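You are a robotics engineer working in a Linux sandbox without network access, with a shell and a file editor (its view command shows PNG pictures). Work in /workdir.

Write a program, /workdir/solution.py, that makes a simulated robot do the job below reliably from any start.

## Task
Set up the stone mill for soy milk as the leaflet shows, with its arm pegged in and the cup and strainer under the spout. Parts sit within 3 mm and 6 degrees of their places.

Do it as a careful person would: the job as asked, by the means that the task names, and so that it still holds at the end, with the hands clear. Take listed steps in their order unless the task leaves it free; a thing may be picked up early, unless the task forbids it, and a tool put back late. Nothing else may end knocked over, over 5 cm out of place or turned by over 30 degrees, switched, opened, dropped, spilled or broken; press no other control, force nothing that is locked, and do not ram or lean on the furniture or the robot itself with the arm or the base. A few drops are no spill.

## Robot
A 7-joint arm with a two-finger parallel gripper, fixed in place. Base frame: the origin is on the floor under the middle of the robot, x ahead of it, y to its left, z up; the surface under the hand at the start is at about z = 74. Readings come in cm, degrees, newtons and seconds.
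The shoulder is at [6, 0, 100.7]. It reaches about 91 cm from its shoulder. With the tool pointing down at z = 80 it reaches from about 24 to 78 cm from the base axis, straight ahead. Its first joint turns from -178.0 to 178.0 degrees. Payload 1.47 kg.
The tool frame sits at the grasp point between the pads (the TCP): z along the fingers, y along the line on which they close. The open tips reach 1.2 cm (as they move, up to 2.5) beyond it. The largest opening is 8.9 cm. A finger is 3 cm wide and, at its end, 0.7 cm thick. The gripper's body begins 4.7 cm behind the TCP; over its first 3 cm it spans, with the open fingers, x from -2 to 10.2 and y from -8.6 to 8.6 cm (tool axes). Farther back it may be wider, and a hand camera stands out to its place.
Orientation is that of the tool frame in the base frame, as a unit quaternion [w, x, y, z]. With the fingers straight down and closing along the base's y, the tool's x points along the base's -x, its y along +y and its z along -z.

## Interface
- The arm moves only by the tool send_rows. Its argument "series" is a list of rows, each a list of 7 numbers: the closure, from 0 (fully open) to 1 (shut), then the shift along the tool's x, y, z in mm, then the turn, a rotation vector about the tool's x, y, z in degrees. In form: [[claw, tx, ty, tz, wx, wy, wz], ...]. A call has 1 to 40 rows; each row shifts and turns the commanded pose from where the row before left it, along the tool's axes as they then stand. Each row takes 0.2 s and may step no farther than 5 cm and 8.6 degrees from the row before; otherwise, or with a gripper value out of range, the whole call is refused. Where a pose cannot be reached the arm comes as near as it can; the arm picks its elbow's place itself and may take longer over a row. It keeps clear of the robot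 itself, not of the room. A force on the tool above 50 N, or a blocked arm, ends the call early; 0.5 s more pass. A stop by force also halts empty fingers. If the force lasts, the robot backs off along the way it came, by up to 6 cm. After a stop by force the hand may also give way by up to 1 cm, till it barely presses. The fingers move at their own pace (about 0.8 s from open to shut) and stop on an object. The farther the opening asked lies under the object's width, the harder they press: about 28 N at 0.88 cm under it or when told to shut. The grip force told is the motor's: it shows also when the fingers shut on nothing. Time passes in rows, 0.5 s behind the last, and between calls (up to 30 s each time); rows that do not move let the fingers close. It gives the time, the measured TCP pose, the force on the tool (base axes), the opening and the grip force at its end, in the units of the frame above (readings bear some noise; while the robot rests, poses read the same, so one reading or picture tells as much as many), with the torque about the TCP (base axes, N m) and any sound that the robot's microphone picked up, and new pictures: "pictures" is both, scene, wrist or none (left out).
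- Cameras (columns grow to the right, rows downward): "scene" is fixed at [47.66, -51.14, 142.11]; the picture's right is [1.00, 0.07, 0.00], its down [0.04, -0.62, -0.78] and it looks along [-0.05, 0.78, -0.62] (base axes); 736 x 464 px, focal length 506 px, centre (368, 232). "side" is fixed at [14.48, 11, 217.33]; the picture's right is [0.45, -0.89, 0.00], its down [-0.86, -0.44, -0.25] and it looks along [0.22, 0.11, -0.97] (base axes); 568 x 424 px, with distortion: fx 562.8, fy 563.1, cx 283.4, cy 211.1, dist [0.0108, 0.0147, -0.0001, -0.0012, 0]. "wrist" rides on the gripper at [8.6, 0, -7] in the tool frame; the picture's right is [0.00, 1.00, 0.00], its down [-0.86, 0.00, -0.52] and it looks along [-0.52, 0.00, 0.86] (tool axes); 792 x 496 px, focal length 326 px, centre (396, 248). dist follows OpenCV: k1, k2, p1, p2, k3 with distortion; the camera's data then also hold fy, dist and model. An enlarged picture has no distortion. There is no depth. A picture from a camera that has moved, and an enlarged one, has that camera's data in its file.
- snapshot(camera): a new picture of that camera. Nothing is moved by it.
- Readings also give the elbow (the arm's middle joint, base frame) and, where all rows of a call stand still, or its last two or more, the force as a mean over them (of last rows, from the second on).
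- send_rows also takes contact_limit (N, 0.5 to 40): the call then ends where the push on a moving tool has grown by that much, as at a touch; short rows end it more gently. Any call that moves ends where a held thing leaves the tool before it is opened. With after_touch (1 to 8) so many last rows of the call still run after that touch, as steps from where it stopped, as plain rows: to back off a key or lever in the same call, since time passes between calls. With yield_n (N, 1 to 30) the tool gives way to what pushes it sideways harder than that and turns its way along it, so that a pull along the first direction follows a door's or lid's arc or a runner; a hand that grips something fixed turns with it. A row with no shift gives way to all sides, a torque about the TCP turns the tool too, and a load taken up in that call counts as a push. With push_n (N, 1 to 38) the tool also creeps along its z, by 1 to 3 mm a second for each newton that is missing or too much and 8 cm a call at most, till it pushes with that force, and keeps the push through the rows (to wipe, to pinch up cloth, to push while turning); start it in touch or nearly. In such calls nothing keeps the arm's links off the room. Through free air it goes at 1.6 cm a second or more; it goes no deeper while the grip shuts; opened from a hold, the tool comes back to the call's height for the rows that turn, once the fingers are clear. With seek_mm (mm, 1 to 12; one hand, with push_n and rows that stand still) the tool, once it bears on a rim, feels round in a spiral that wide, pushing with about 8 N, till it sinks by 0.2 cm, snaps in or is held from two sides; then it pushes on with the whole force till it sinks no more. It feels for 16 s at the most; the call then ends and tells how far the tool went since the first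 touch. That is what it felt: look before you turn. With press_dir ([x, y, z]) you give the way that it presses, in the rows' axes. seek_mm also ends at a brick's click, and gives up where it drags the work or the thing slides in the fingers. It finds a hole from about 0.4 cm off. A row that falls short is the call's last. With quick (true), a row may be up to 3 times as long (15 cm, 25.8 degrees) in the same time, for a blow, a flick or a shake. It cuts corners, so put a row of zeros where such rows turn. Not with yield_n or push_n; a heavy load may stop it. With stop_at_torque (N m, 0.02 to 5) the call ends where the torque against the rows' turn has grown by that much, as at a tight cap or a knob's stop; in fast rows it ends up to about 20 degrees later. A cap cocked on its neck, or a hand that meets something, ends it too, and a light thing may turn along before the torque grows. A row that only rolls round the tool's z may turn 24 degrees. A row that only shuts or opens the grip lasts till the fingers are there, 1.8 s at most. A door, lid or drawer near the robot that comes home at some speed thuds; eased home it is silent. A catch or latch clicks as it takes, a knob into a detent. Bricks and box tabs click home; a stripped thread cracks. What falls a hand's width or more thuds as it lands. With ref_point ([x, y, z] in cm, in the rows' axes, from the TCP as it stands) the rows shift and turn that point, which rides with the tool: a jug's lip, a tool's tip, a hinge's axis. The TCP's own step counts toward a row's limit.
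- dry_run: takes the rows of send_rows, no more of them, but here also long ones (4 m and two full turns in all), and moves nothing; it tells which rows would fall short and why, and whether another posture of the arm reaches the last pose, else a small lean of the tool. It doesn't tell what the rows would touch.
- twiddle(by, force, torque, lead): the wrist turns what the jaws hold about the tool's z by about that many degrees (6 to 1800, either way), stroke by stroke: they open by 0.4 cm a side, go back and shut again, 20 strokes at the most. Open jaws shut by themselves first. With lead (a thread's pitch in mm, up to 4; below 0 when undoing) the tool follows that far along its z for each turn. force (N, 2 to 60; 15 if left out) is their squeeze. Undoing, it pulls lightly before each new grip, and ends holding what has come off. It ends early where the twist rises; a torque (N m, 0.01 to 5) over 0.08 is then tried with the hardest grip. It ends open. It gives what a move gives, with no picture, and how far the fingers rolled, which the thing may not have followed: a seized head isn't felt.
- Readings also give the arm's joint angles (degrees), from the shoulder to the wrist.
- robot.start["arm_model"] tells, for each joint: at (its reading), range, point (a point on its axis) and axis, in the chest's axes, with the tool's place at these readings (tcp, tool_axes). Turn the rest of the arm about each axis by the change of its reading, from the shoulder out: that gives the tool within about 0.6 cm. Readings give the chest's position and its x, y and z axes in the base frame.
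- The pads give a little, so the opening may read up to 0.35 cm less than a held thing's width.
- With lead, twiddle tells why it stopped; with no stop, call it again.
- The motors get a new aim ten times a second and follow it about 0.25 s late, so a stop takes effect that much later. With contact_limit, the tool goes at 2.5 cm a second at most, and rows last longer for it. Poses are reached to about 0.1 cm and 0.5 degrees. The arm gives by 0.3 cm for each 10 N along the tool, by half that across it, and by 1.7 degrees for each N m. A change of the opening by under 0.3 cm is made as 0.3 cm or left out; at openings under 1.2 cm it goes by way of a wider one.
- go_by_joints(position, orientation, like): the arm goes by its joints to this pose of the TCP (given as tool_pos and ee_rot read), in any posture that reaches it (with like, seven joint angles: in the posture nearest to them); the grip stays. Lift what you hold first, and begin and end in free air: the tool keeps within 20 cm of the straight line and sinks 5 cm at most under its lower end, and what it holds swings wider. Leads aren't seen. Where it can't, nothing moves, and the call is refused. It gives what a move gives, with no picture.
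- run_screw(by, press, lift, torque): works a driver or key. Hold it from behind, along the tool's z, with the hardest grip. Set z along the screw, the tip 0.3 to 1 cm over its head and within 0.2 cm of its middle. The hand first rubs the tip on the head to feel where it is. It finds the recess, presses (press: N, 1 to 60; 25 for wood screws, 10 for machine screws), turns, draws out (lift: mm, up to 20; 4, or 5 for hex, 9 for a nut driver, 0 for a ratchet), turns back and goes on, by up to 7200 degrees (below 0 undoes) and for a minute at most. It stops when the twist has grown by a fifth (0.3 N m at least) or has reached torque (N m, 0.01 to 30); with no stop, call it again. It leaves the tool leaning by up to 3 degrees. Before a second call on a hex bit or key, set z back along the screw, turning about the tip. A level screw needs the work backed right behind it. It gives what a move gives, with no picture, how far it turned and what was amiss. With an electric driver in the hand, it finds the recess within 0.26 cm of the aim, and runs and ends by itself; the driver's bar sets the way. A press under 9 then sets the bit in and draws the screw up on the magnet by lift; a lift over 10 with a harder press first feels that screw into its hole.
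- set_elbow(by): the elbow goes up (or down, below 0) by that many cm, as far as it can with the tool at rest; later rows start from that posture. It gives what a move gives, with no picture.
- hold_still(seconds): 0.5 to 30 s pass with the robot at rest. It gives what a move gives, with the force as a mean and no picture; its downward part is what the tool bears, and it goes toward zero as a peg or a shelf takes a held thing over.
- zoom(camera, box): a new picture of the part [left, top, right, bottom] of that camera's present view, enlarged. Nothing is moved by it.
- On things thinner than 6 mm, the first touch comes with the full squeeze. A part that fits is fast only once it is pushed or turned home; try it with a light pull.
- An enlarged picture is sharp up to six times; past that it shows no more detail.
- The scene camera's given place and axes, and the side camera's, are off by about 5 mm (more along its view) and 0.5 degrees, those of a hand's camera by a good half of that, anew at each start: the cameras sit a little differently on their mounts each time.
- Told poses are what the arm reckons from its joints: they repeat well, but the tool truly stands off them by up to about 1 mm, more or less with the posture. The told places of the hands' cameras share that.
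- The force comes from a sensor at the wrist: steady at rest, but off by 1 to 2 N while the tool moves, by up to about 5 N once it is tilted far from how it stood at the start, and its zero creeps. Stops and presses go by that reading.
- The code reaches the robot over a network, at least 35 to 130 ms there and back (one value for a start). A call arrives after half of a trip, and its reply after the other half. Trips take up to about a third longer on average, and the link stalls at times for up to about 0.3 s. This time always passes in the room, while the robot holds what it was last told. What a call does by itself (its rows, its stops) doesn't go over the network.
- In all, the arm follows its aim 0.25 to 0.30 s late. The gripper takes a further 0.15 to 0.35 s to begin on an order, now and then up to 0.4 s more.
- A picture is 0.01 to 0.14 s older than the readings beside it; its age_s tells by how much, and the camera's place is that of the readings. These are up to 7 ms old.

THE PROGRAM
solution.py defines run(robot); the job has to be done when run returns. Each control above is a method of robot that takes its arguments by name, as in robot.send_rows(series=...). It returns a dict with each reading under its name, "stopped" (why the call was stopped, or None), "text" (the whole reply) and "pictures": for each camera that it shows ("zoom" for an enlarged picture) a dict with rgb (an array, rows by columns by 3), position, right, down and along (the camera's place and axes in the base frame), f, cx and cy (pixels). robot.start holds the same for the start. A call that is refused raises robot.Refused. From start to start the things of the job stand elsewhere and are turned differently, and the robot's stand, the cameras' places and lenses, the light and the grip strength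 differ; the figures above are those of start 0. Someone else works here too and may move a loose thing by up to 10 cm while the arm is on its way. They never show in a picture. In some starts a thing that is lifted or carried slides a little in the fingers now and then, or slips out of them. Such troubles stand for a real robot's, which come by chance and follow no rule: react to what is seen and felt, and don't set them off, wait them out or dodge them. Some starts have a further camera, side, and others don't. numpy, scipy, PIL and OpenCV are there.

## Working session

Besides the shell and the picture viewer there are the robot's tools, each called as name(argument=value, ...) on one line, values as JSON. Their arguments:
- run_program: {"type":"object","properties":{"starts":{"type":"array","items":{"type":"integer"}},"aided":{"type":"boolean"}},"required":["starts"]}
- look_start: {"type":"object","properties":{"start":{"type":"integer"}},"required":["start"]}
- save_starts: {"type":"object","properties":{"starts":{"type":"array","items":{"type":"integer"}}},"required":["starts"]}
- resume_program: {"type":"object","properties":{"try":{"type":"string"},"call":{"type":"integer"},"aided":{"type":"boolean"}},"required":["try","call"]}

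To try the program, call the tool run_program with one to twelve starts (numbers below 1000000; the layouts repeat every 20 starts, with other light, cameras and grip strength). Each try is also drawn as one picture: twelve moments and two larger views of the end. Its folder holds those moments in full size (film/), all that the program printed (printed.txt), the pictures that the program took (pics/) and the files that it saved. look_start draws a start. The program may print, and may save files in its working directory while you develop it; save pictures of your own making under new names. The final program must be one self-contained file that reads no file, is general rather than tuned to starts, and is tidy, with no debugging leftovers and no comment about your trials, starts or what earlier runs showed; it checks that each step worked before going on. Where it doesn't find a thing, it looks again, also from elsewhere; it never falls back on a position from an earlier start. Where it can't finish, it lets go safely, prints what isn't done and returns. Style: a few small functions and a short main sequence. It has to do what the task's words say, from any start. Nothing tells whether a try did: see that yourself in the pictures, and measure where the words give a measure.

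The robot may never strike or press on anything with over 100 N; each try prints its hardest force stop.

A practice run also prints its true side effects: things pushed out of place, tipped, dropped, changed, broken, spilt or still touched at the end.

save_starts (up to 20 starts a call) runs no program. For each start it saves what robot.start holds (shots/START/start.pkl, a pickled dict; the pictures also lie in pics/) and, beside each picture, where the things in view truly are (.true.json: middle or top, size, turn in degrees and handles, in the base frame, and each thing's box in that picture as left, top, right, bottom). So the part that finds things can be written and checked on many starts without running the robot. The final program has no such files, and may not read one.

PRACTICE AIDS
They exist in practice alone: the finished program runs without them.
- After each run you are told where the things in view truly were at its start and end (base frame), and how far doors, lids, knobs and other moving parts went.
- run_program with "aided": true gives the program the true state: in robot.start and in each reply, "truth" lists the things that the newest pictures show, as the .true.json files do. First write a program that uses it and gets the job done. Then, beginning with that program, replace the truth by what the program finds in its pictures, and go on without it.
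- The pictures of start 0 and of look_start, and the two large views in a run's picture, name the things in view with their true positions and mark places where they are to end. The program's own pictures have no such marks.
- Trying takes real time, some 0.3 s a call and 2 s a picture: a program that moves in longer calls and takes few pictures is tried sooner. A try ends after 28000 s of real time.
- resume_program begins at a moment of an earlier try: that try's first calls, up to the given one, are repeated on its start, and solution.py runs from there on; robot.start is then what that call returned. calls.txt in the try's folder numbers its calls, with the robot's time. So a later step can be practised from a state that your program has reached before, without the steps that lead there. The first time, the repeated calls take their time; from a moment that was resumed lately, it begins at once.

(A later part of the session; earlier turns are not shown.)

```bash
cd /workdir && cat src/a_geometry.py src/b_models.py
```

```text
"""Sets up the stone mill as its leaflet shows. Lengths are in cm, poses are 4 x 4 matrices."""
from collections import namedtuple
from contextlib import suppress
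from functools import lru_cache
from itertools import product

import cv2
import numpy as np
from scipy.ndimage import gaussian_filter1d
from scipy.spatial.transform import Rotation

X, Y, Z = np.eye(3)
GRAZE = 0.07


# ---------------------------------------------------------------- geometry

def unit(v):
    v = np.asarray(v, float)
    return v / (np.linalg.norm(v, axis=-1, keepdims=True) + 1e-12)


def pose(position=(0, 0, 0), rotation=np.eye(3)):
    T = np.eye(4)
    T[:3, :3], T[:3, 3] = rotation, position
    return T


def shift(x=0.0, y=0.0, z=0.0):
    return pose((x, y, z))


def turn(axis, degrees):
    return pose(rotation=Rotation.from_rotvec(unit(axis) * np.radians(degrees)).as_matrix())


def inverse(T):
    return pose(-T[:3, :3].T @ T[:3, 3], T[:3, :3].T)


def apply(T, points):
    """Moves points by a pose, or by each of many."""
    return np.asarray(points, float) @ T[..., :3, :3].swapaxes(-1, -2) + (T[:3, 3] if T.ndim == 2 else T[:, None, :3, 3])


def small_move(step):
    return pose(step[:3], Rotation.from_rotvec(step[3:]).as_matrix())


def as_step(T):
    return np.r_[T[:3, 3], Rotation.from_matrix(T[:3, :3]).as_rotvec()]


def angle(a, b):
    return np.degrees(np.arccos(np.clip(unit(a) @ unit(b), -1, 1)))


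def heading_of(v):
    return np.degrees(np.arctan2(v[1], v[0]))


def align(a, b):
    """The least turn that takes direction a to direction b."""
    axis = np.cross(a, b)
    if np.linalg.norm(axis) < 1e-9:
        axis = np.cross(a, (0.3, 0.5, 0.8))
    return turn(axis, angle(a, b))


def spread(a, b, step):
    """Evenly spaced points between a and b, ends left out."""
    a, b = np.asarray(a, float), np.asarray(b, float)
    n = max(1, round(np.linalg.norm(b - a) / step))
    return a + np.multiply.outer((np.arange(n) + 0.5) / n, b - a)


def line(a, b, step):
    """Points of a straight edge, each with its tangent."""
    points = spread(a, b, step)
    return np.c_[points, np.tile(unit(np.subtract(b, a)), (len(points), 1))]


def circle(radius, z, step, x=0.0, y=0.0):
    """Points of a level round edge, each with its tangent."""
    t = spread([0], [2 * np.pi], min(step / radius, 0.3))[:, 0]
    c, s = np.cos(t), np.sin(t)
    return np.c_[x + radius * c, y + radius * s, z + 0 * t, -s, c, 0 * t]


def moved(T, samples):
    """Moves points that each carry a direction."""
    return np.c_[apply(T, samples[:, :3]), samples[:, 3:] @ T[:3, :3].T]


def polygon_distance(corners, points, sides=slice(None)):
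    """Signed distance of 2D points from a polygon, measured to the given sides."""
    along = np.roll(corners, -1, 0) - corners
    dx, dy = points[:, :1] - corners[:, 0], points[:, 1:2] - corners[:, 1]
    t = np.clip((dx * along[:, 0] + dy * along[:, 1]) / (along ** 2).sum(1), 0, 1)
    gap = np.sqrt(((dx - t * along[:, 0]) ** 2 + (dy - t * along[:, 1]) ** 2)[:, sides].min(1))
    crossings = ((dy >= 0) != (dy >= along[:, 1])) & ((dx * along[:, 1] < dy * along[:, 0]) == (along[:, 1] > 0))
    return np.where(crossings.sum(1) % 2, -gap, gap)


class Lathe:
    """A solid of revolution about z, from its anticlockwise (radius, height) outline.

    With gap, a slot of that half width is cut out of it along +x."""

    def __init__(self, outline, colour=None, frame=np.eye(4), gap=-np.inf):
        self.corners, self.colour, self.frame, self.gap = np.array(outline, float), colour, frame, gap
        ends = np.roll(self.corners, -1, 0)
        self.real = self.corners[:, 0] + ends[:, 0] > 0
        self.starts, self.ends = self.corners[self.real], ends[self.real]

    def in_gap(self, x, y):
        return np.minimum(self.gap - abs(y), x)

    def uncut(self, samples):
        samples = np.vstack([np.zeros((0, 6)), *samples])
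        return samples[self.in_gap(*samples.T[:2]) < 0]

    def distance(self, p):
        whole = polygon_distance(self.corners, np.c_[np.hypot(p[:, 0], p[:, 1]), p[:, 2]], self.real)
        return np.maximum(whole, self.in_gap(*p.T[:2]))

    def crossed(self, p, rays):
        """Which rays, leaving the points p, pass through a face."""
        (r0, z0), (dr, dz) = self.starts.T, (self.ends - self.starts).T
        climb = np.where(abs(rays[:, 2:]) < 1e-4, 1e-4, rays[:, 2:])
        t0, dt = (z0 - p[:, 2:]) / climb, dz / climb
        x0, y0, dx, dy = p[:, :1] + rays[:, :1] * t0, p[:, 1:2] + rays[:, 1:2] * t0, rays[:, :1] * dt, rays[:, 1:2] * dt
        a, b, c = dx * dx + dy * dy - dr * dr, x0 * dx + y0 * dy - r0 * dr, x0 * x0 + y0 * y0 - r0 * r0
        with np.errstate(invalid="ignore", divide="ignore"):
            s = (np.multiply.outer((1, -1), np.sqrt(b * b - a * c)) - b) / a
            hit = (abs(s - 0.5) <= 0.5) & (t0 + s * dt > GRAZE) & (self.in_gap(x0 + s * dx, y0 + s * dy) < 0)
        return hit.any((0, 2))

    def surface(self, step):
        rings = []
        for a, b in zip(self.starts, self.ends):
            dr, dz = unit(b - a)
            for r, z in spread(a, b, step):
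                ring = circle(r, z, step)
                rings.append(np.c_[ring[:, :3], dz * ring[:, 4], -dz * ring[:, 3], 0 * ring[:, 5] - dr])
        return self.uncut(rings)

    def creases(self, step):
        c = self.corners
        bends = (unit(c - np.roll(c, 1, 0)) * unit(np.roll(c, -1, 0) - c)).sum(1)
        return self.uncut(circle(r, z, step) for (r, z), bend in zip(c, bends) if r > 0 and bend < 0.9)

    def flanks(self, step, eye):
        """The lines along which the round faces turn away from the eye."""
        found = []
        for (r0, z0), (r1, z1) in zip(self.starts, self.ends):
            if z1 - z0 > 0.25:
                cosine = (r0 + (eye[2] - z0) * (r1 - r0) / (z1 - z0)) / (np.hypot(*eye[:2]) + 1e-9)
                for side in (1, -1) if abs(cosine) < 1 else ():
                    t = np.arctan2(eye[1], eye[0]) + side * np.arccos(cosine)
                    out = np.array([np.cos(t), np.sin(t), 0])
                    found.append(line(r0 * out + z0 * Z, r1 * out + z1 * Z, step))
        return self.uncut(found)


class Prism:
    """An anticlockwise (x, y) outline drawn out between two heights."""

    def __init__(self, outline, low, high, colour=None, frame=np.eye(4)):
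        self.corners, self.colour, self.frame = np.array(outline, float), colour, frame
        self.low, self.high = low, high
        self.starts, self.ends = self.corners, np.roll(self.corners, -1, 0)

    def distance(self, p):
        flat, tall = polygon_distance(self.corners, p), np.maximum(self.low - p[:, 2], p[:, 2] - self.high)
        return np.minimum(np.maximum(flat, tall), 0) + np.hypot(np.maximum(flat, 0), np.maximum(tall, 0))

    def crossed(self, p, rays):
        """Which rays, leaving the points p, pass through a face."""
        (x0, y0), (dx, dy) = self.starts.T, (self.ends - self.starts).T
        x, y, slant = x0 - p[:, :1], y0 - p[:, 1:2], rays[:, :1] * dy - rays[:, 1:2] * dx + 1e-12
        t, s = (x * dy - y * dx) / slant, (x * rays[:, 1:2] - y * rays[:, :1]) / slant
        z = p[:, 2:] + t * rays[:, 2:]
        hit = ((t > GRAZE) & (abs(s - 0.5) <= 0.5) & (self.low < z) & (z < self.high)).any(1)
        for z in self.low, self.high:
            t = (z - p[:, 2]) / (rays[:, 2] + 1e-12)
            hit |= (t > GRAZE) & (polygon_distance(self.corners, p + t[:, None] * rays) < 0)
        return hit

    def surface(self, step):
        found = []
        for a, b in zip(self.starts, self.ends):
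            dx, dy = unit(b - a)
            found += [(*p, z, dy, -dx, 0) for p in spread(a, b, step) for z, in spread([self.low], [self.high], step)]
        low, high = self.corners.min(0), self.corners.max(0)
        grid = np.array([(x, y) for x, in spread(low[:1], high[:1], step) for y, in spread(low[1:], high[1:], step)])
        for p in grid[polygon_distance(self.corners, grid) < 0]:
            found += [(*p, self.low, 0, 0, -1), (*p, self.high, 0, 0, 1)]
        return np.array(found)

    def creases(self, step):
        level = [line((*a, z), (*b, z), step) for a, b in zip(self.starts, self.ends) for z in (self.low, self.high)]
        return np.vstack(level + [line((*a, self.low), (*a, self.high), step) for a in self.corners])

    def flanks(self, step, eye):
        return np.zeros((0, 6))


def block(x0, x1, y0, y1, z0, z1, colour=None):
    y0, y1 = sorted((y0, y1))
    return Prism([(x0, y0), (x1, y0), (x1, y1), (x0, y1)], z0, z1, colour)


class Shape:
    """Solids joined rigidly, with marks (holes, stripes) that show as edges on them."""

    def __init__(self, solids, marks=(), step=0.25):
        self.solids, self.step = [(solid, inverse(solid.frame)) for solid in solids], step
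        self.creases = np.vstack([moved(solid.frame, solid.creases(step)) for solid in solids] + list(marks))
        skins = [moved(solid.frame, solid.surface(step)) for solid in solids]
        self.skin = np.vstack(skins)
        self.colours = list(dict.fromkeys(solid.colour for solid in solids))
        self.paint = np.repeat([self.colours.index(solid.colour) for solid in solids], [len(skin) for skin in skins])
        self.centre = (self.creases[:, :3].min(0) + self.creases[:, :3].max(0)) / 2
        self.radius = np.linalg.norm(self.creases[:, :3] - self.centre, axis=1).max()

    def distance(self, points):
        return np.min([solid.distance(apply(back, points)) for solid, back in self.solids], 0)

    def edges(self, eye):
        flanks = [moved(solid.frame, solid.flanks(self.step, apply(back, eye))) for solid, back in self.solids]
        return np.vstack([self.creases] + flanks)

    def hides(self, points, eye):
        """Which points have this shape between them and the eye."""
        rays, hidden = unit(eye - points), np.zeros(len(points), bool)
        near = np.linalg.norm(np.cross(self.centre - points, rays), axis=1) < self.radius
        for solid, back in self.solids if near.any() else ():
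            hidden[near] |= solid.crossed(apply(back, points[near]), rays[near] @ back[:3, :3].T)
        return hidden


class Body:
    """A shape at a pose."""

    def __init__(self, shape, T):
        self.shape, self.pose, self.back = shape, T, inverse(T)
        self.centre = apply(T, shape.centre)

    def distance(self, points, limit=3.0):
        """How far the points are from the body, exact up to the limit."""
        gaps = np.full(len(points), limit)
        near = np.linalg.norm(points - self.centre, axis=1) < self.shape.radius + limit
        if near.any():
            gaps[near] = np.minimum(self.shape.distance(apply(self.back, points[near])), limit)
        return gaps

    def hides(self, points, eye):
        return self.shape.hides(apply(self.back, points), apply(self.back, eye))

    def edges(self, eye):
        return moved(self.pose, self.shape.edges(apply(self.back, eye)))

    def skin(self):
        return moved(self.pose, self.shape.skin)

    def turned(self, rotation):
        """The body turned about its middle, in the base's axes."""
        return Body(self.shape, pose(self.centre) @ rotation @ pose(-self.centre) @ self.pose)


# ---------------------------------------------------------------- the things of the job

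TABLE, TABLE_SIZE, TALLEST, OPENING = 74.0, (124, 80), 101.0, 8.87
ON_EDGE = turn(X, 90)
MOUNT = pose((8.6, 0, -7), np.array([(0, 1, 0), (-0.8554, 0, -0.518), (-0.518, 0, 0.8554)]).T)

# Log of red and of blue over green, against the table top: the two means, their spreads and their correlation.
COLOURS = {
    "table": (0, 0, 0.014, 0.021, -0.17),
    "mat": (-0.228, -0.006, 0.022, 0.022, 0.5),
    "rosewood": (0.169, -0.015, 0.043, 0.05, -0.76),
    "granite": (-0.019, 0.07, 0.012, 0.018, -0.17),
    "slate": (-0.07, 0.15, 0.016, 0.022, 0.16),
    "red": (0.361, -0.149, 0.076, 0.053, -0.53),
    "beech": (0.157, -0.191, 0.045, 0.06, -0.7),
    "china": (-0.055, 0.089, 0.033, 0.033, 0.66),
    "bamboo": (0.103, -0.26, 0.036, 0.092, -0.6),
    "mesh": (0.012, 0.071, 0.065, 0.043, -0.8),
    "orange": (0.456, -0.312, 0.108, 0.137, -0.85),
    "brass": (0.157, -0.771, 0.074, 0.152, -0.6),
}


def basin_shape():
    bowl = [(0, 7.7), (8.1, 7.7), (8.5, 8.1), (8.5, 9), (4.7, 9), (4.7, 11.7), (4.6, 11.8), (0.73, 11.8),
            (0.65, 11.72), (0.65, 10.3), (0, 10.3)]
    rim = [(7.4, 9), (8.5, 9), (8.5, 10.3), (8.3, 10.5), (7.6, 10.5), (7.4, 10.3)]
    ring = [(2.6, 1.6), (3.3, 1.6), (3.3, 2.3), (2.8, 2.3)]
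    posts = [block(a, b, side * 1.4, side * 2.14, 9, 10.43, "granite")
             for a, b in ((7.21, 8.54), (9.56, 10.39)) for side in (1, -1)]
    return Shape([Lathe(bowl, "granite"), Lathe(rim, "granite", gap=1.4), Lathe(ring, "rosewood", shift(13.8)),
                  block(7.21, 10.39, -2.14, 2.14, 7.7, 9, "granite"), *posts,
                  block(-8.72, 17.42, -6.97, 6.97, 0, 1.6, "rosewood")], step=0.4)


def stone_shape():
    outline = [(0, 0), (4.5, 0), (4.7, 0.2), (4.7, 3.4), (4.5, 3.6), (2.6, 3.6), (2.6, 4.98), (2.48, 5.1),
               (1.95, 5.1), (1.95, 3.55), (0, 3.55)]
    mouth = [line((4.6, y, 1.39), (4.6, y, 2.78), 0.1) for y in (-0.955, 0.955)]
    for z in 1.39, 2.78:
        rim = circle(4.7, z, 0.1)
        mouth.append(rim[rim[:, 0] > 4.6])
    holes = [circle(0.36, 3.6, 0.08, 3.75), circle(0.445, 3.55, 0.1, -1.13)]
    return Shape([Lathe(outline, "slate")], mouth + holes)


def arm_shape():
    half = [(0, 0.7), (0.3, 0.9), (6, 0.9), (7, 1.3), (9, 1.3), (9.6, 0.7)]
    holes = [circle(r, z, 0.1, x) for x, r in ((1.9, 0.39), (8.2, 0.55)) for z in (-0.655, 0.655)]
    return Shape([Prism([(x, -y) for x, y in half] + half[::-1], -0.655, 0.655, "beech")], holes, 0.15)


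def spout_shape():
    wall = [(-2.75, 0), (3.43, 0), (3.43, 1.04), (2.24, 2.45), (-2.75, 2.45)]
    walls = [Prism(wall, low, low + 0.38, "bamboo", ON_EDGE) for low in (-1.29, 0.91)]
    lugs = [block(-0.39, 0.39, side * 1.29, side * 2.04, 0, 1.7, "bamboo") for side in (1, -1)]
    return Shape(walls + lugs + [block(-2.75, 3.43, -0.91, 0.91, 0, 0.35, "bamboo")], step=0.15)


def rack_shape():
    """The mat that carries three ring holders and two ribs."""
    rings = [Lathe([(hole, 1), (outer, 1), (outer, top), (hole, top)], "mat", shift(x, y))
             for x, y, outer, hole, top in ((-8.57, -5.46, 1.25, 0.65, 2), (5.94, -6.17, 1.2, 0.55, 2.05),
                                            (-8.86, 5.05, 1, 0.35, 2.4))]
    ribs = [block(-4.52, -2.52, y - 0.3, y + 0.3, 1, 1.8, "mat") for y in (-0.5, 4.5)]
    return Shape([block(-11.5, 11.5, -9.5, 9.5, 0, 1, "mat"), *rings, *ribs], step=0.4)


def leaflet_shape():
    plate = [(0, 0), (0.4, 0), (15.6, 26.3), (15.25, 26.5)]
    return Shape([Prism(plate, -21, 21, "granite", turn(Z, 90) @ ON_EDGE)], step=1)


def tip_reach(width):
    """How far the finger tips stand beyond the TCP."""
    return np.sqrt(5.5 ** 2 - (width / 2 - 0.9) ** 2) - 2.99


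@lru_cache(None)
def hand_shape(width):
    half, tip = width / 2, tip_reach(width)
    link = [(1.3, -7.6), (1.3, -10), (5.2, -10), (half + 4.3, tip - 8.4), (half + 4.3, tip - 6.2),
            (half + 1.3, tip - 3.6), (half + 0.2, tip - 4), (half + 0.2, tip - 5)]
    body = [(-3.9, -18), (3.9, -18), (3.9, -11), (2.3, -4.7), (-2.3, -4.7), (-3.9, -11)]
    solids = [Prism(body, -5.2, 5.2, frame=ON_EDGE), block(-5.7, -3.3, -1.7, 1.7, -12.2, -8.2)]
    for side in 1, -1:
        solids += [block(-1.6, 1.6, side * half, side * (half + 0.7), tip - 4, tip),
                   block(-0.75, 0.75, side * (half + 0.7), side * (half + 1.2), tip - 4, tip - 0.8),
                   Prism(link, -1.4, 1.4, frame=turn(Z, 90 * side) @ ON_EDGE)]
    return Shape(solids, step=0.8)


@lru_cache(None)
def hand_points(width):
    """Points on the ends of the fingers, and on the rest of the hand with its camera."""
    shape = hand_shape(width)
    fine = np.vstack([moved(solid.frame, solid.creases(0.35)) for solid, _ in shape.solids])[:, :3]
    camera = np.vstack([block(8.1, 10.5, -1.2, 1.2, -9.6, -7).creases(1.2), line((3.6, 0, -12), (9, 0, -8.4), 1)])
    coarse = np.vstack([shape.creases, shape.skin[::3], camera])[:, :3]
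    ends = tip_reach(width) - 3.5
    return np.vstack([fine[fine[:, 2] > ends], coarse[coarse[:, 2] > ends]]), coarse[coarse[:, 2] <= ends]


def turned_shape(outline, colour, step, marks=()):
    return Shape([Lathe(outline, colour)], marks, step)


SHAPES = {
    "rack": rack_shape(),
    "mat": Shape([block(-11.5, 11.5, -9.5, 9.5, 0, 1, "mat")], step=0.4),
    "leaflet": leaflet_shape(),
    "robot": turned_shape([(0, 0), (8, 0), (8, 34), (0, 34)], "china", 1),
    "basin": basin_shape(),
    "stone": stone_shape(),
    "arm": arm_shape(),
    "spout": spout_shape(),
    "pivot": turned_shape([(0, 0), (0.45, 0), (0.6, 0.15), (0.6, 2.65), (0.45, 2.8), (0, 2.8)], "brass", 0.1),
    "peg": turned_shape([(0, 0), (0.16, 0), (0.3, 0.3), (0.3, 2), (0.62, 2), (0.62, 4.3), (0.45, 4.5), (0, 4.5)],
                        "bamboo", 0.1),
    "handle": turned_shape([(0, 0), (0.33, 0), (0.49, 0.18), (0.49, 1.3), (0.92, 1.3), (1.08, 4), (1.08, 6.72),
                            (0.65, 7.3), (0, 7.3)], "red", 0.12),
    "hopper": turned_shape([(1.4, 0), (1.6, 0), (1.83, 0.18), (1.83, 1.9), (2.9, 3.67), (2.9, 4.93), (2.54, 4.93),
                            (2.54, 3.7), (1.4, 1.9)], "beech", 0.2),
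    "cup": turned_shape([(0, 0), (2.35, 0), (2.49, 0.15), (2.9, 5.1), (2.82, 5.2), (2.67, 5.2), (2.2, 0.4), (0, 0.4)],
                        "china", 0.2, [circle(2.83, 4.19, 0.2), circle(2.86, 4.58, 0.2)]),
    "strainer": Shape([Lathe([(2.1, 1.72), (2.47, 1.75), (2.9, 2.2), (2.9, 3.4), (2.55, 3.4)], "orange"),
                       Lathe([(0, 0), (1.95, 0), (2.34, 1.75), (2.1, 1.72), (1.85, 0.18), (0, 0.18)], "mesh")],
                      step=0.2),
}

# In the leaflet's order: what each part sits on, its pose there, how deep it goes in, how far it may be let fall.
Seat = namedtuple("Seat", "on pose depth fall")
SEATS = {
    "pivot": Seat("basin", shift(z=10.25), 1.55, 0.7),
    "stone": Seat("basin", shift(z=11.8) @ turn(Z, -90), 1.3, 0),
    "arm": Seat("stone", shift(1.85, 0, 2.085), 2.85, 0),
    "peg": Seat("stone", shift(3.75, 0, 1.6), 2, 0.5),
    "handle": Seat("arm", shift(8.2, 0, -0.645), 1.3, 0),
    "hopper": Seat("stone", shift(z=3.55), 1.55, 0),
    "cup": Seat("basin", shift(13.8, 0, 1.6), 0.7, 0),
    "strainer": Seat("cup", shift(z=3.25), 1.95, 0),
    "spout": Seat("basin", shift(9.05, 0, 9), 1.43, 0.3),
}
HOMES = {"rack": ("pivot", "stone", "arm", "peg", "handle"), "mat": ("hopper", "cup", "strainer", "spout")}
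PINS = "pivot", "peg", "handle"
ROUND = *PINS, "hopper", "cup", "strainer"
SPINS = np.array([turn(Z, degrees) for degrees in range(0, 360, 15)])
SYMMETRIES = dict.fromkeys(SEATS, SPINS) | {
    "pivot": np.vstack([SPINS, SPINS @ shift(z=2.8) @ turn(X, 180)]),
    "arm": np.array([np.eye(4), turn(X, 180)]), "stone": SPINS[:1], "spout": SPINS[:1]}
```

```bash
cd /workdir && cat src/e_arm.py src/f_plan.py src/g_rig.py
```

```text
# ---------------------------------------------------------------- the arm's joints

class Arm:
    """Kinematics for planning; every method takes many postures (in radians) at once."""

    def __init__(self, start):
        model = start["arm_model"]
        chest = pose(start["chest position"], np.transpose(start["chest axes"]))
        self.at = np.radians(model["at"])
        self.low, self.high = np.radians(model["range"]).T
        self.points, self.axes = apply(chest, model["point"]), unit(model["axis"] @ chest[:3, :3].T)
        self.tool = chest @ pose(model["tcp"], Rotation.from_matrix(np.transpose(model["tool_axes"])).as_matrix())
        self.shoulder = self.points[0]

    def chain(self, postures):
        """The joints' points and axes, and the tool's pose."""
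        T = np.tile(np.eye(4), (len(postures), 1, 1))
        points, axes = [], []
        for point, axis, change in zip(self.points, self.axes, (postures - self.at).T):
            points.append(T[:, :3, :3] @ point + T[:, :3, 3])
            axes.append(T[:, :3, :3] @ axis)
            joint = np.tile(np.eye(4), (len(postures), 1, 1))
            joint[:, :3, :3] = Rotation.from_rotvec(np.outer(change, axis)).as_matrix()
            joint[:, :3, 3] = point - joint[:, :3, :3] @ point
            T = T @ joint
        return np.stack(points, 1), np.stack(axes, 1), T @ self.tool

    def links(self, postures):
        """Points along the middle of the arm, from the elbow to the hand."""
        points, _, tool = self.chain(postures)
        ends = np.concatenate([points[:, [3, 5]], apply(tool, [(0, 0, -25), (0, 0, -21)])], 1)
        return np.concatenate([ends[:, :-1] + share * np.diff(ends, axis=1) for share in np.linspace(0, 1, 6)], 1)

    def solve(self, targets, postures, rounds=30):
        """Postures near the given ones that reach the targets with the elbow up, and how awkward each is."""
        for left in range(rounds, -1, -1):
            points, axes, tool = self.chain(postures)
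            miss = np.c_[(targets[:, :3, 3] - tool[:, :3, 3]) / 30,
                         Rotation.from_matrix(targets[:, :3, :3] @ tool[:, :3, :3].transpose(0, 2, 1)).as_rotvec()]
            J = np.concatenate([np.cross(axes, tool[:, None, :3, 3] - points) / 30, axes], 2).transpose(0, 2, 1)
            if left:
                inverted = np.linalg.solve(J @ J.transpose(0, 2, 1) + 1e-3 * np.eye(6), J).transpose(0, 2, 1)
                ease = np.clip(postures, self.low + 0.5, self.high - 0.5) - postures
                ease[:, 2] -= 0.3 * postures[:, 2]
                ease *= 0.5 * (left > 6)
                step = ease + (inverted @ (miss - (J @ ease[..., None])[..., 0])[..., None])[..., 0]
                step /= np.maximum(1, abs(step).max(1, keepdims=True) / 0.5)
                postures = np.clip(postures + step, self.low + 0.1, self.high - 0.1)
        room = np.minimum(postures - self.low, self.high - postures).min(1)
        agility = np.linalg.svd(J, compute_uv=False)[:, -1]
        awkward = (4 * np.maximum(0.45 - room, 0) + 12 * np.maximum(0.2 - agility, 0) + 0.5 * postures[:, 2] ** 2
                   + 2 * np.maximum(abs(postures[:, 4]) - 1.8, 0) + 3 * np.maximum(-0.5 - postures[:, 1], 0))
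        return postures, np.where(abs(miss).max(1) < 0.003, awkward, np.inf)

    def reach(self, targets, near):
        """The best posture for each target and its cost, which counts the way from the posture near."""
        wrists = [(twist, bend, roll) for twist, bend in ((0, 1.2), (0, -0.7), (1.5, 1), (-1.5, 1)) for roll in (-1.7, 1.7)]
        headings = np.arctan2(*(targets[:, :2, 3] - self.shoulder[:2]).T[::-1])
        seeds = np.array([(heading, 0.3, 0, 1.8, *wrist) for heading in headings for wrist in wrists])
        found, cost = self.solve(np.repeat(targets, len(wrists), 0), seeds)
        cost = (cost + 0.08 * abs(found - near).sum(1)).reshape(len(targets), -1)
        return found[cost.argmin(1) + len(wrists) * np.arange(len(targets))], cost.min(1)


# ---------------------------------------------------------------- planning

Grasp = namedtuple("Grasp", "cost tool width gap", defaults=[0.8])


class Relief:
    """The heights of everything in the room, with the wall behind the table and the cabinet at its left end."""
    CELL, CORNER = 0.15, np.array([-75, -100])

    def __init__(self, table, bodies, floor=TABLE):
        self.back, self.grown = inverse(table), {}
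        self.heights = np.full((1100, 1000), floor, np.float32)
        left, rear = self.cells(apply(table, (1 - TABLE_SIZE[0] / 2, TABLE_SIZE[1] / 2 - 1, 0)))
        if bodies:
            self.heights[:left], self.heights[:, rear:] = 300, 300
        for body in bodies:
            points = apply(body.pose, np.vstack([body.shape.skin, body.shape.creases])[:, :3])
            np.maximum.at(self.heights, self.cells(points), points[:, 2])

    def cells(self, points):
        flat = (points @ self.back[:2, :3].T + (self.back[:2, 3] - self.CORNER)) / self.CELL
        return tuple(np.clip(flat[..., k].astype(np.int32), 0, self.heights.shape[k] - 1) for k in (0, 1))

    def top(self, points, margin):
        """The height of the highest thing within the margin of each point."""
        if margin not in self.grown:
            size = 2 * round(margin / self.CELL) + 1
            kernel = cv2.getStructuringElement(cv2.MORPH_ELLIPSE if 0.3 < margin < 3 else cv2.MORPH_RECT, (size, size))
            self.grown[margin] = cv2.dilate(self.heights, kernel)
        return self.grown[margin][self.cells(points)]

    def rise(self, points, margin):
        """How far each set of points must rise to keep the margin."""
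        return (self.top(points, margin) - points[..., 2]).max(-1) + 0.8 * margin

    def hand_rise(self, tools, width, limit, margins=(0.13, 0.6)):
        """How far each tool pose must rise to keep the margins of fingers and hand, exact up to the limit."""
        rise = np.full(len(tools), -np.inf)
        for stride in 9, 1:
            for points, margin in zip(hand_points(round(min(width, 8.8), 1)), margins):
                fair = rise <= limit
                if fair.any():
                    rise[fair] = np.maximum(rise[fair], self.rise(apply(tools[fair], points[::stride]), margin))
        return rise


def pinches(shape, turned):
    """The ways in which the pads can take the shape with the tool turned like this."""
    turned = pose(shape.centre * abs(turned[:3, 1])) @ turned
    x, y, z, _, facing, _ = moved(inverse(turned), shape.skin).T
    pace, found = max(0.25, shape.radius / 10), []
    for middle in spread([x.min() - 1], [x.max() + 1], 1.3 * pace)[:, 0]:
        for tip in np.arange(z.min() + 0.45, min(z.min() + 5, z.max() + 0.7), 0.6 * pace):
            half = abs(y[(abs(x - middle) < 1.7) & (z < tip + 0.1)]).max(initial=0)
            touch = (abs(x - middle) < 1.45) & (tip - 3.5 < z) & (z < tip - 0.2) & (y < 0.05 - half) & (facing < -0.97)
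            if touch.sum() > 2 and half < 3.8:
                centre = np.array([x[touch].mean(), 0, z[touch].mean()])
                extent = np.hypot(np.ptp(x[touch]), np.ptp(z[touch])) + shape.step
                lever = np.linalg.norm(apply(turned, centre) - shape.centre)
                inset = min(1.5 - abs(centre[0] - middle), tip - 0.15 - centre[2])
                cost = 1 / extent + 0.1 * lever + 0.2 / inset + 0.05 * abs(tip - 1.3 - centre[2])
                found.append(Grasp(cost, turned @ shift(middle, 0, tip - tip_reach(2 * half)), round(2 * half, 1)))
    return found


@lru_cache(None)
def grasps(name):
    """The grasps of a part, as tool poses in its frame, in groups of one orientation."""
    turns = [turn(Y, 180 + lean) for lean in range(-165 if name in ("arm", "spout") else 0, 181, 15)]
    groups = [pinches(SHAPES[name], turned) for turned in turns + [ON_EDGE] * (name in PINS)]
    groups = [sorted(group, key=lambda grasp: grasp.cost) for group in groups if group]
    return [[grasp._replace(tool=spin @ grasp.tool @ roll) for grasp in group] for group in groups
            for roll in (np.eye(4), turn(Z, 180)) for spin in (SPINS if name == "stone" else SPINS[:1])]


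def stance_costs(arm, near, relief, tools):
    """The posture for each tool pose and its cost, which is infinite if the arm can't work there."""
    tilt = np.degrees(np.arccos(np.clip(-tools[:, 2, 2], -1, 1)))
    postures, costs, fair = np.zeros((len(tools), 7)), np.full(len(tools), np.inf), tilt < 95
    if fair.any():
        postures[fair], costs[fair] = arm.reach(tools[fair], near)
        costs[relief.rise(arm.links(postures), 7.5) > 0] = np.inf
    return postures, costs + 0.008 * tilt


class Site:
    """The equivalent poses in which a part lies or is to lie; the hand may let it fall, or slide it in."""

    def __init__(self, poses, shape, table, others, fall=0.0, slide=None):
        self.poses, self.fall, self.relief = poses, fall, Relief(table, others)
        self.checks = [(self.relief, np.eye(4), 0), (self.relief, np.eye(4), 2),
                       (Relief(table, [Body(shape, poses[0])]), np.eye(4), 2)]
        self.checks += [] if slide is None else [(self.relief, pose(slide), 0)]

    def rise(self, tools, grasp):
        """How far the hand must stay above the tool poses to shut and open there."""
        rise = np.zeros(len(tools))
        for relief, offset, gaps in self.checks:
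            fair = rise <= self.fall
            if fair.any():
                width = grasp.width + gaps * grasp.gap
                rise[fair] = np.maximum(rise[fair], relief.hand_rise(offset @ tools[fair], width, self.fall))
        return rise

    def costs(self, grasp, among):
        """The cost of the lack of room for the hand, at the poses that are among the given ones."""
        tools, rise = self.poses @ grasp.tool, np.full(len(self.poses), np.inf)
        rise[among] = self.rise(tools[among], grasp)
        fair = rise <= self.fall
        tight = self.relief.hand_rise(tools[fair], grasp.width + 2 * grasp.gap, 1.2, (0.45, 1.5))
        rise[fair], rise[~fair] = rise[fair] + 0.5 * np.clip(tight, 0, 1.2), np.inf
        return rise


def plan_grasp(name, sites, arm, near, noise):
    """The cheapest grasp that serves at all the sites: its cost, itself, and the first site's pose."""
    groups = [([stance_costs(arm, near, site.relief, site.poses @ group[0].tool)[1] + noise(len(site.poses))
                for site in sites], group) for group in grasps(name)
              if all((site.poses @ group[0].tool)[:, 2, 2].min() < 0.08 for site in sites)]
    best = 30, None, None
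    for stances, group in sorted(groups, key=lambda pair: sum(map(min, pair[0]))):
        for grasp in group + [grasp._replace(cost=grasp.cost + 0.5, gap=0.45) for grasp in group]:
            total, picked = grasp.cost + sum(map(min, stances)), []
            for site, stance in zip(sites, stances):
                if total < best[0]:
                    costs = stance - stance.min()
                    costs += site.costs(grasp, total + costs < best[0])
                    total += costs.min()
                    picked.append(site.poses[costs.argmin()])
            if total < best[0]:
                best = total, grasp, picked[0]
    return best


# ---------------------------------------------------------------- the robot and what it knows

class Trouble(Exception):
    """A step did not go as planned."""


class Rig:
    """The robot, with the poses of its tool given in the frame that its wrist camera tells."""

    def __init__(self, robot):
        self.robot, self.reading, self.arm = robot, robot.start, Arm(robot.start)
        self.claw, self.bias, self.mounting, self.white = 0.0, np.eye(4), np.eye(4), (0, 0)
        self.table, self.things, self.luck = np.eye(4), {}, 0.0
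        self.held, self.held_name, self.grasp = None, None, None
        self.random = np.random.default_rng(0)

    def told(self):
        w, x, y, z = self.reading["ee_rot"]
        return pose(self.reading["tool_pos"], Rotation.from_quat([x, y, z, w]).as_matrix())

    def tool(self):
        return self.told() @ self.bias

    def posture(self):
        return np.radians(self.reading["joint angles"])

    def others(self, *names):
        return [body for name, body in self.things.items() if name not in names]

    def noise(self, count):
        """Added to costs, so that a step that has failed is tried another way."""
        return self.luck * self.random.random(count)

    def send(self, steps, **options):
        """Runs steps (cm, radians, in the tool's axes); says whether they all ran."""
        rows = [[self.claw, *map(float, 10 * step[:3]), *map(float, np.degrees(step[3:]))] for step in steps]
        for first in range(0, len(rows), 40):
            self.reading = self.robot.send_rows(series=rows[first:first + 40], **options)
            if self.reading["stopped"]:
                return False
        return True

    def glide(self, target, pace=1.5, **options):
        """Goes straight to the target, at most pace cm to a row."""
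        whole = as_step(inverse(self.tool()) @ target)
        count = int(max(np.linalg.norm(whole[:3]) / pace, np.linalg.norm(whole[3:]) / 0.07)) + 1
        poses = [small_move(whole * k / count) for k in range(count + 1)]
        return self.send([as_step(inverse(a) @ b) for a, b in zip(poses, poses[1:])], **options)

    def grip(self, width):
        self.claw = float(np.clip(1 - width / OPENING, 0, 1))
        self.send([np.zeros(6)])

    def swing(self, posture):
        """Goes to a posture by the joints."""
        tool = self.arm.chain(posture[None])[2][0]
        x, y, z, w = Rotation.from_matrix(tool[:3, :3]).as_quat().tolist()
        self.reading = self.robot.go_by_joints(position=tool[:3, 3].tolist(), orientation=[w, x, y, z],
                                               like=np.degrees(posture).tolist())
        if self.reading["stopped"]:
            raise Trouble(self.reading["stopped"])

    def picture(self, centre, radius):
        """A wrist picture of what lies within the radius of the centre."""
        self.reading = self.robot.hold_still(seconds=0.5)
        lens, size = self.robot.start["pictures"]["wrist"], np.array([792, 496])
        p = apply(inverse(self.tool() @ MOUNT @ self.mounting), centre)
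        depth = max(p[2], 1)
        half = size / 2 * np.clip(lens["f"] * radius * np.linalg.norm(p) / depth ** 2 / 248, 0.2, 1)
        middle = np.clip((lens["cx"], lens["cy"]) + lens["f"] * p[:2] / depth, half, size - half)
        box = np.clip([middle - half, middle + half], 0, size).ravel().tolist()
        picture = self.robot.zoom(camera="wrist", box=box)["pictures"]["zoom"]
        view = View(picture, self.mounting, self.reading["grip_width"], self.white)
        view.hand += [Body(self.held.shape, view.tool @ self.held.pose)] if self.held else []
        self.bias = inverse(self.told()) @ view.tool
        return view


def clearance_rise(rig, relief, tools):
    """How far each tool pose must rise for the hand and its load to travel."""
    rise = relief.hand_rise(tools, rig.reading["grip_width"], np.inf, (1.5, 2.5))
    if rig.held:
        rise = np.maximum(rise, relief.rise(apply(tools @ rig.held.pose, rig.held.shape.creases[::3, :3]), 1.5))
    return rise


def relief_of(rig):
    """The room as far as it is known; till then, whatever stands on the table is taken to be tall."""
    return Relief(rig.table, rig.others()) if "leaflet" in rig.things else Relief(rig.table, [], TALLEST)


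def routes(rig, relief, goal):
    """Series of postures, from the lowest on, by which the arm gets to the goal posture clear of everything."""
    ends = np.array([rig.posture(), goal])
    tools = rig.arm.chain(ends)[2]
    for level in tools[:, 2, 3].min() + np.array([0, 3, 6, 10, 15, 20, 27, 35]):
        raised, lifts = tools.copy(), np.maximum(level - tools[:, 2, 3], 0)
        outward = (tools[:, :3, 3] - rig.arm.shoulder) * (1, 1, 0)
        raised[:, :3, 3] += lifts[:, None] * (Z - (np.linalg.norm(outward, axis=1, keepdims=True) - 45) / 60 * unit(outward))
        corners = [ends[0], *rig.arm.solve(raised, ends, 6)[0][lifts > 0], goal]
        legs = [(a, b, abs(b - a).max()) for a, b in zip(corners, corners[1:])]
        path = np.vstack([np.linspace(a, b, int(span / 0.02) + 2) for a, b, span in legs])
        if clearance_rise(rig, relief, rig.arm.chain(path)[2]).max() < 0.5 and relief.rise(rig.arm.links(path), 7.5).max() < 0:
            yield [posture for a, b, span in legs for posture in np.linspace(a, b, int(span / 0.9) + 2)[1:]]


def lift_clear(rig, relief):
    rise = clearance_rise(rig, relief, rig.tool()[None])[0]
    if rise > 0:
        rig.glide(shift(z=min(rise + 0.5, 2)) @ rig.tool(), 0.5)
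    if rise > 1.5:
        rig.glide(shift(z=min(rise - 1.5, 25)) @ rig.tool())


def travel(rig, target):
    """Takes the tool up out of wherever it is, across, and down to the target."""
    relief = relief_of(rig)
    lift_clear(rig, relief)
    above = shift(z=np.clip(clearance_rise(rig, relief, target[None])[0] + 0.5, 0, 25)) @ target
    posture = rig.arm.reach(target[None], rig.posture())[0]
    goal = rig.arm.solve(above[None], posture, 6)[0][0]
    for route in routes(rig, relief, goal):
        try:
            for posture in route:
                rig.swing(posture)
        except rig.robot.Refused:
            continue
        if above[2, 3] > target[2, 3] + 0.1 and not rig.glide(target, contact_limit=8):
            raise Trouble("the way down is blocked")
        return
    raise Trouble("no free way")
```

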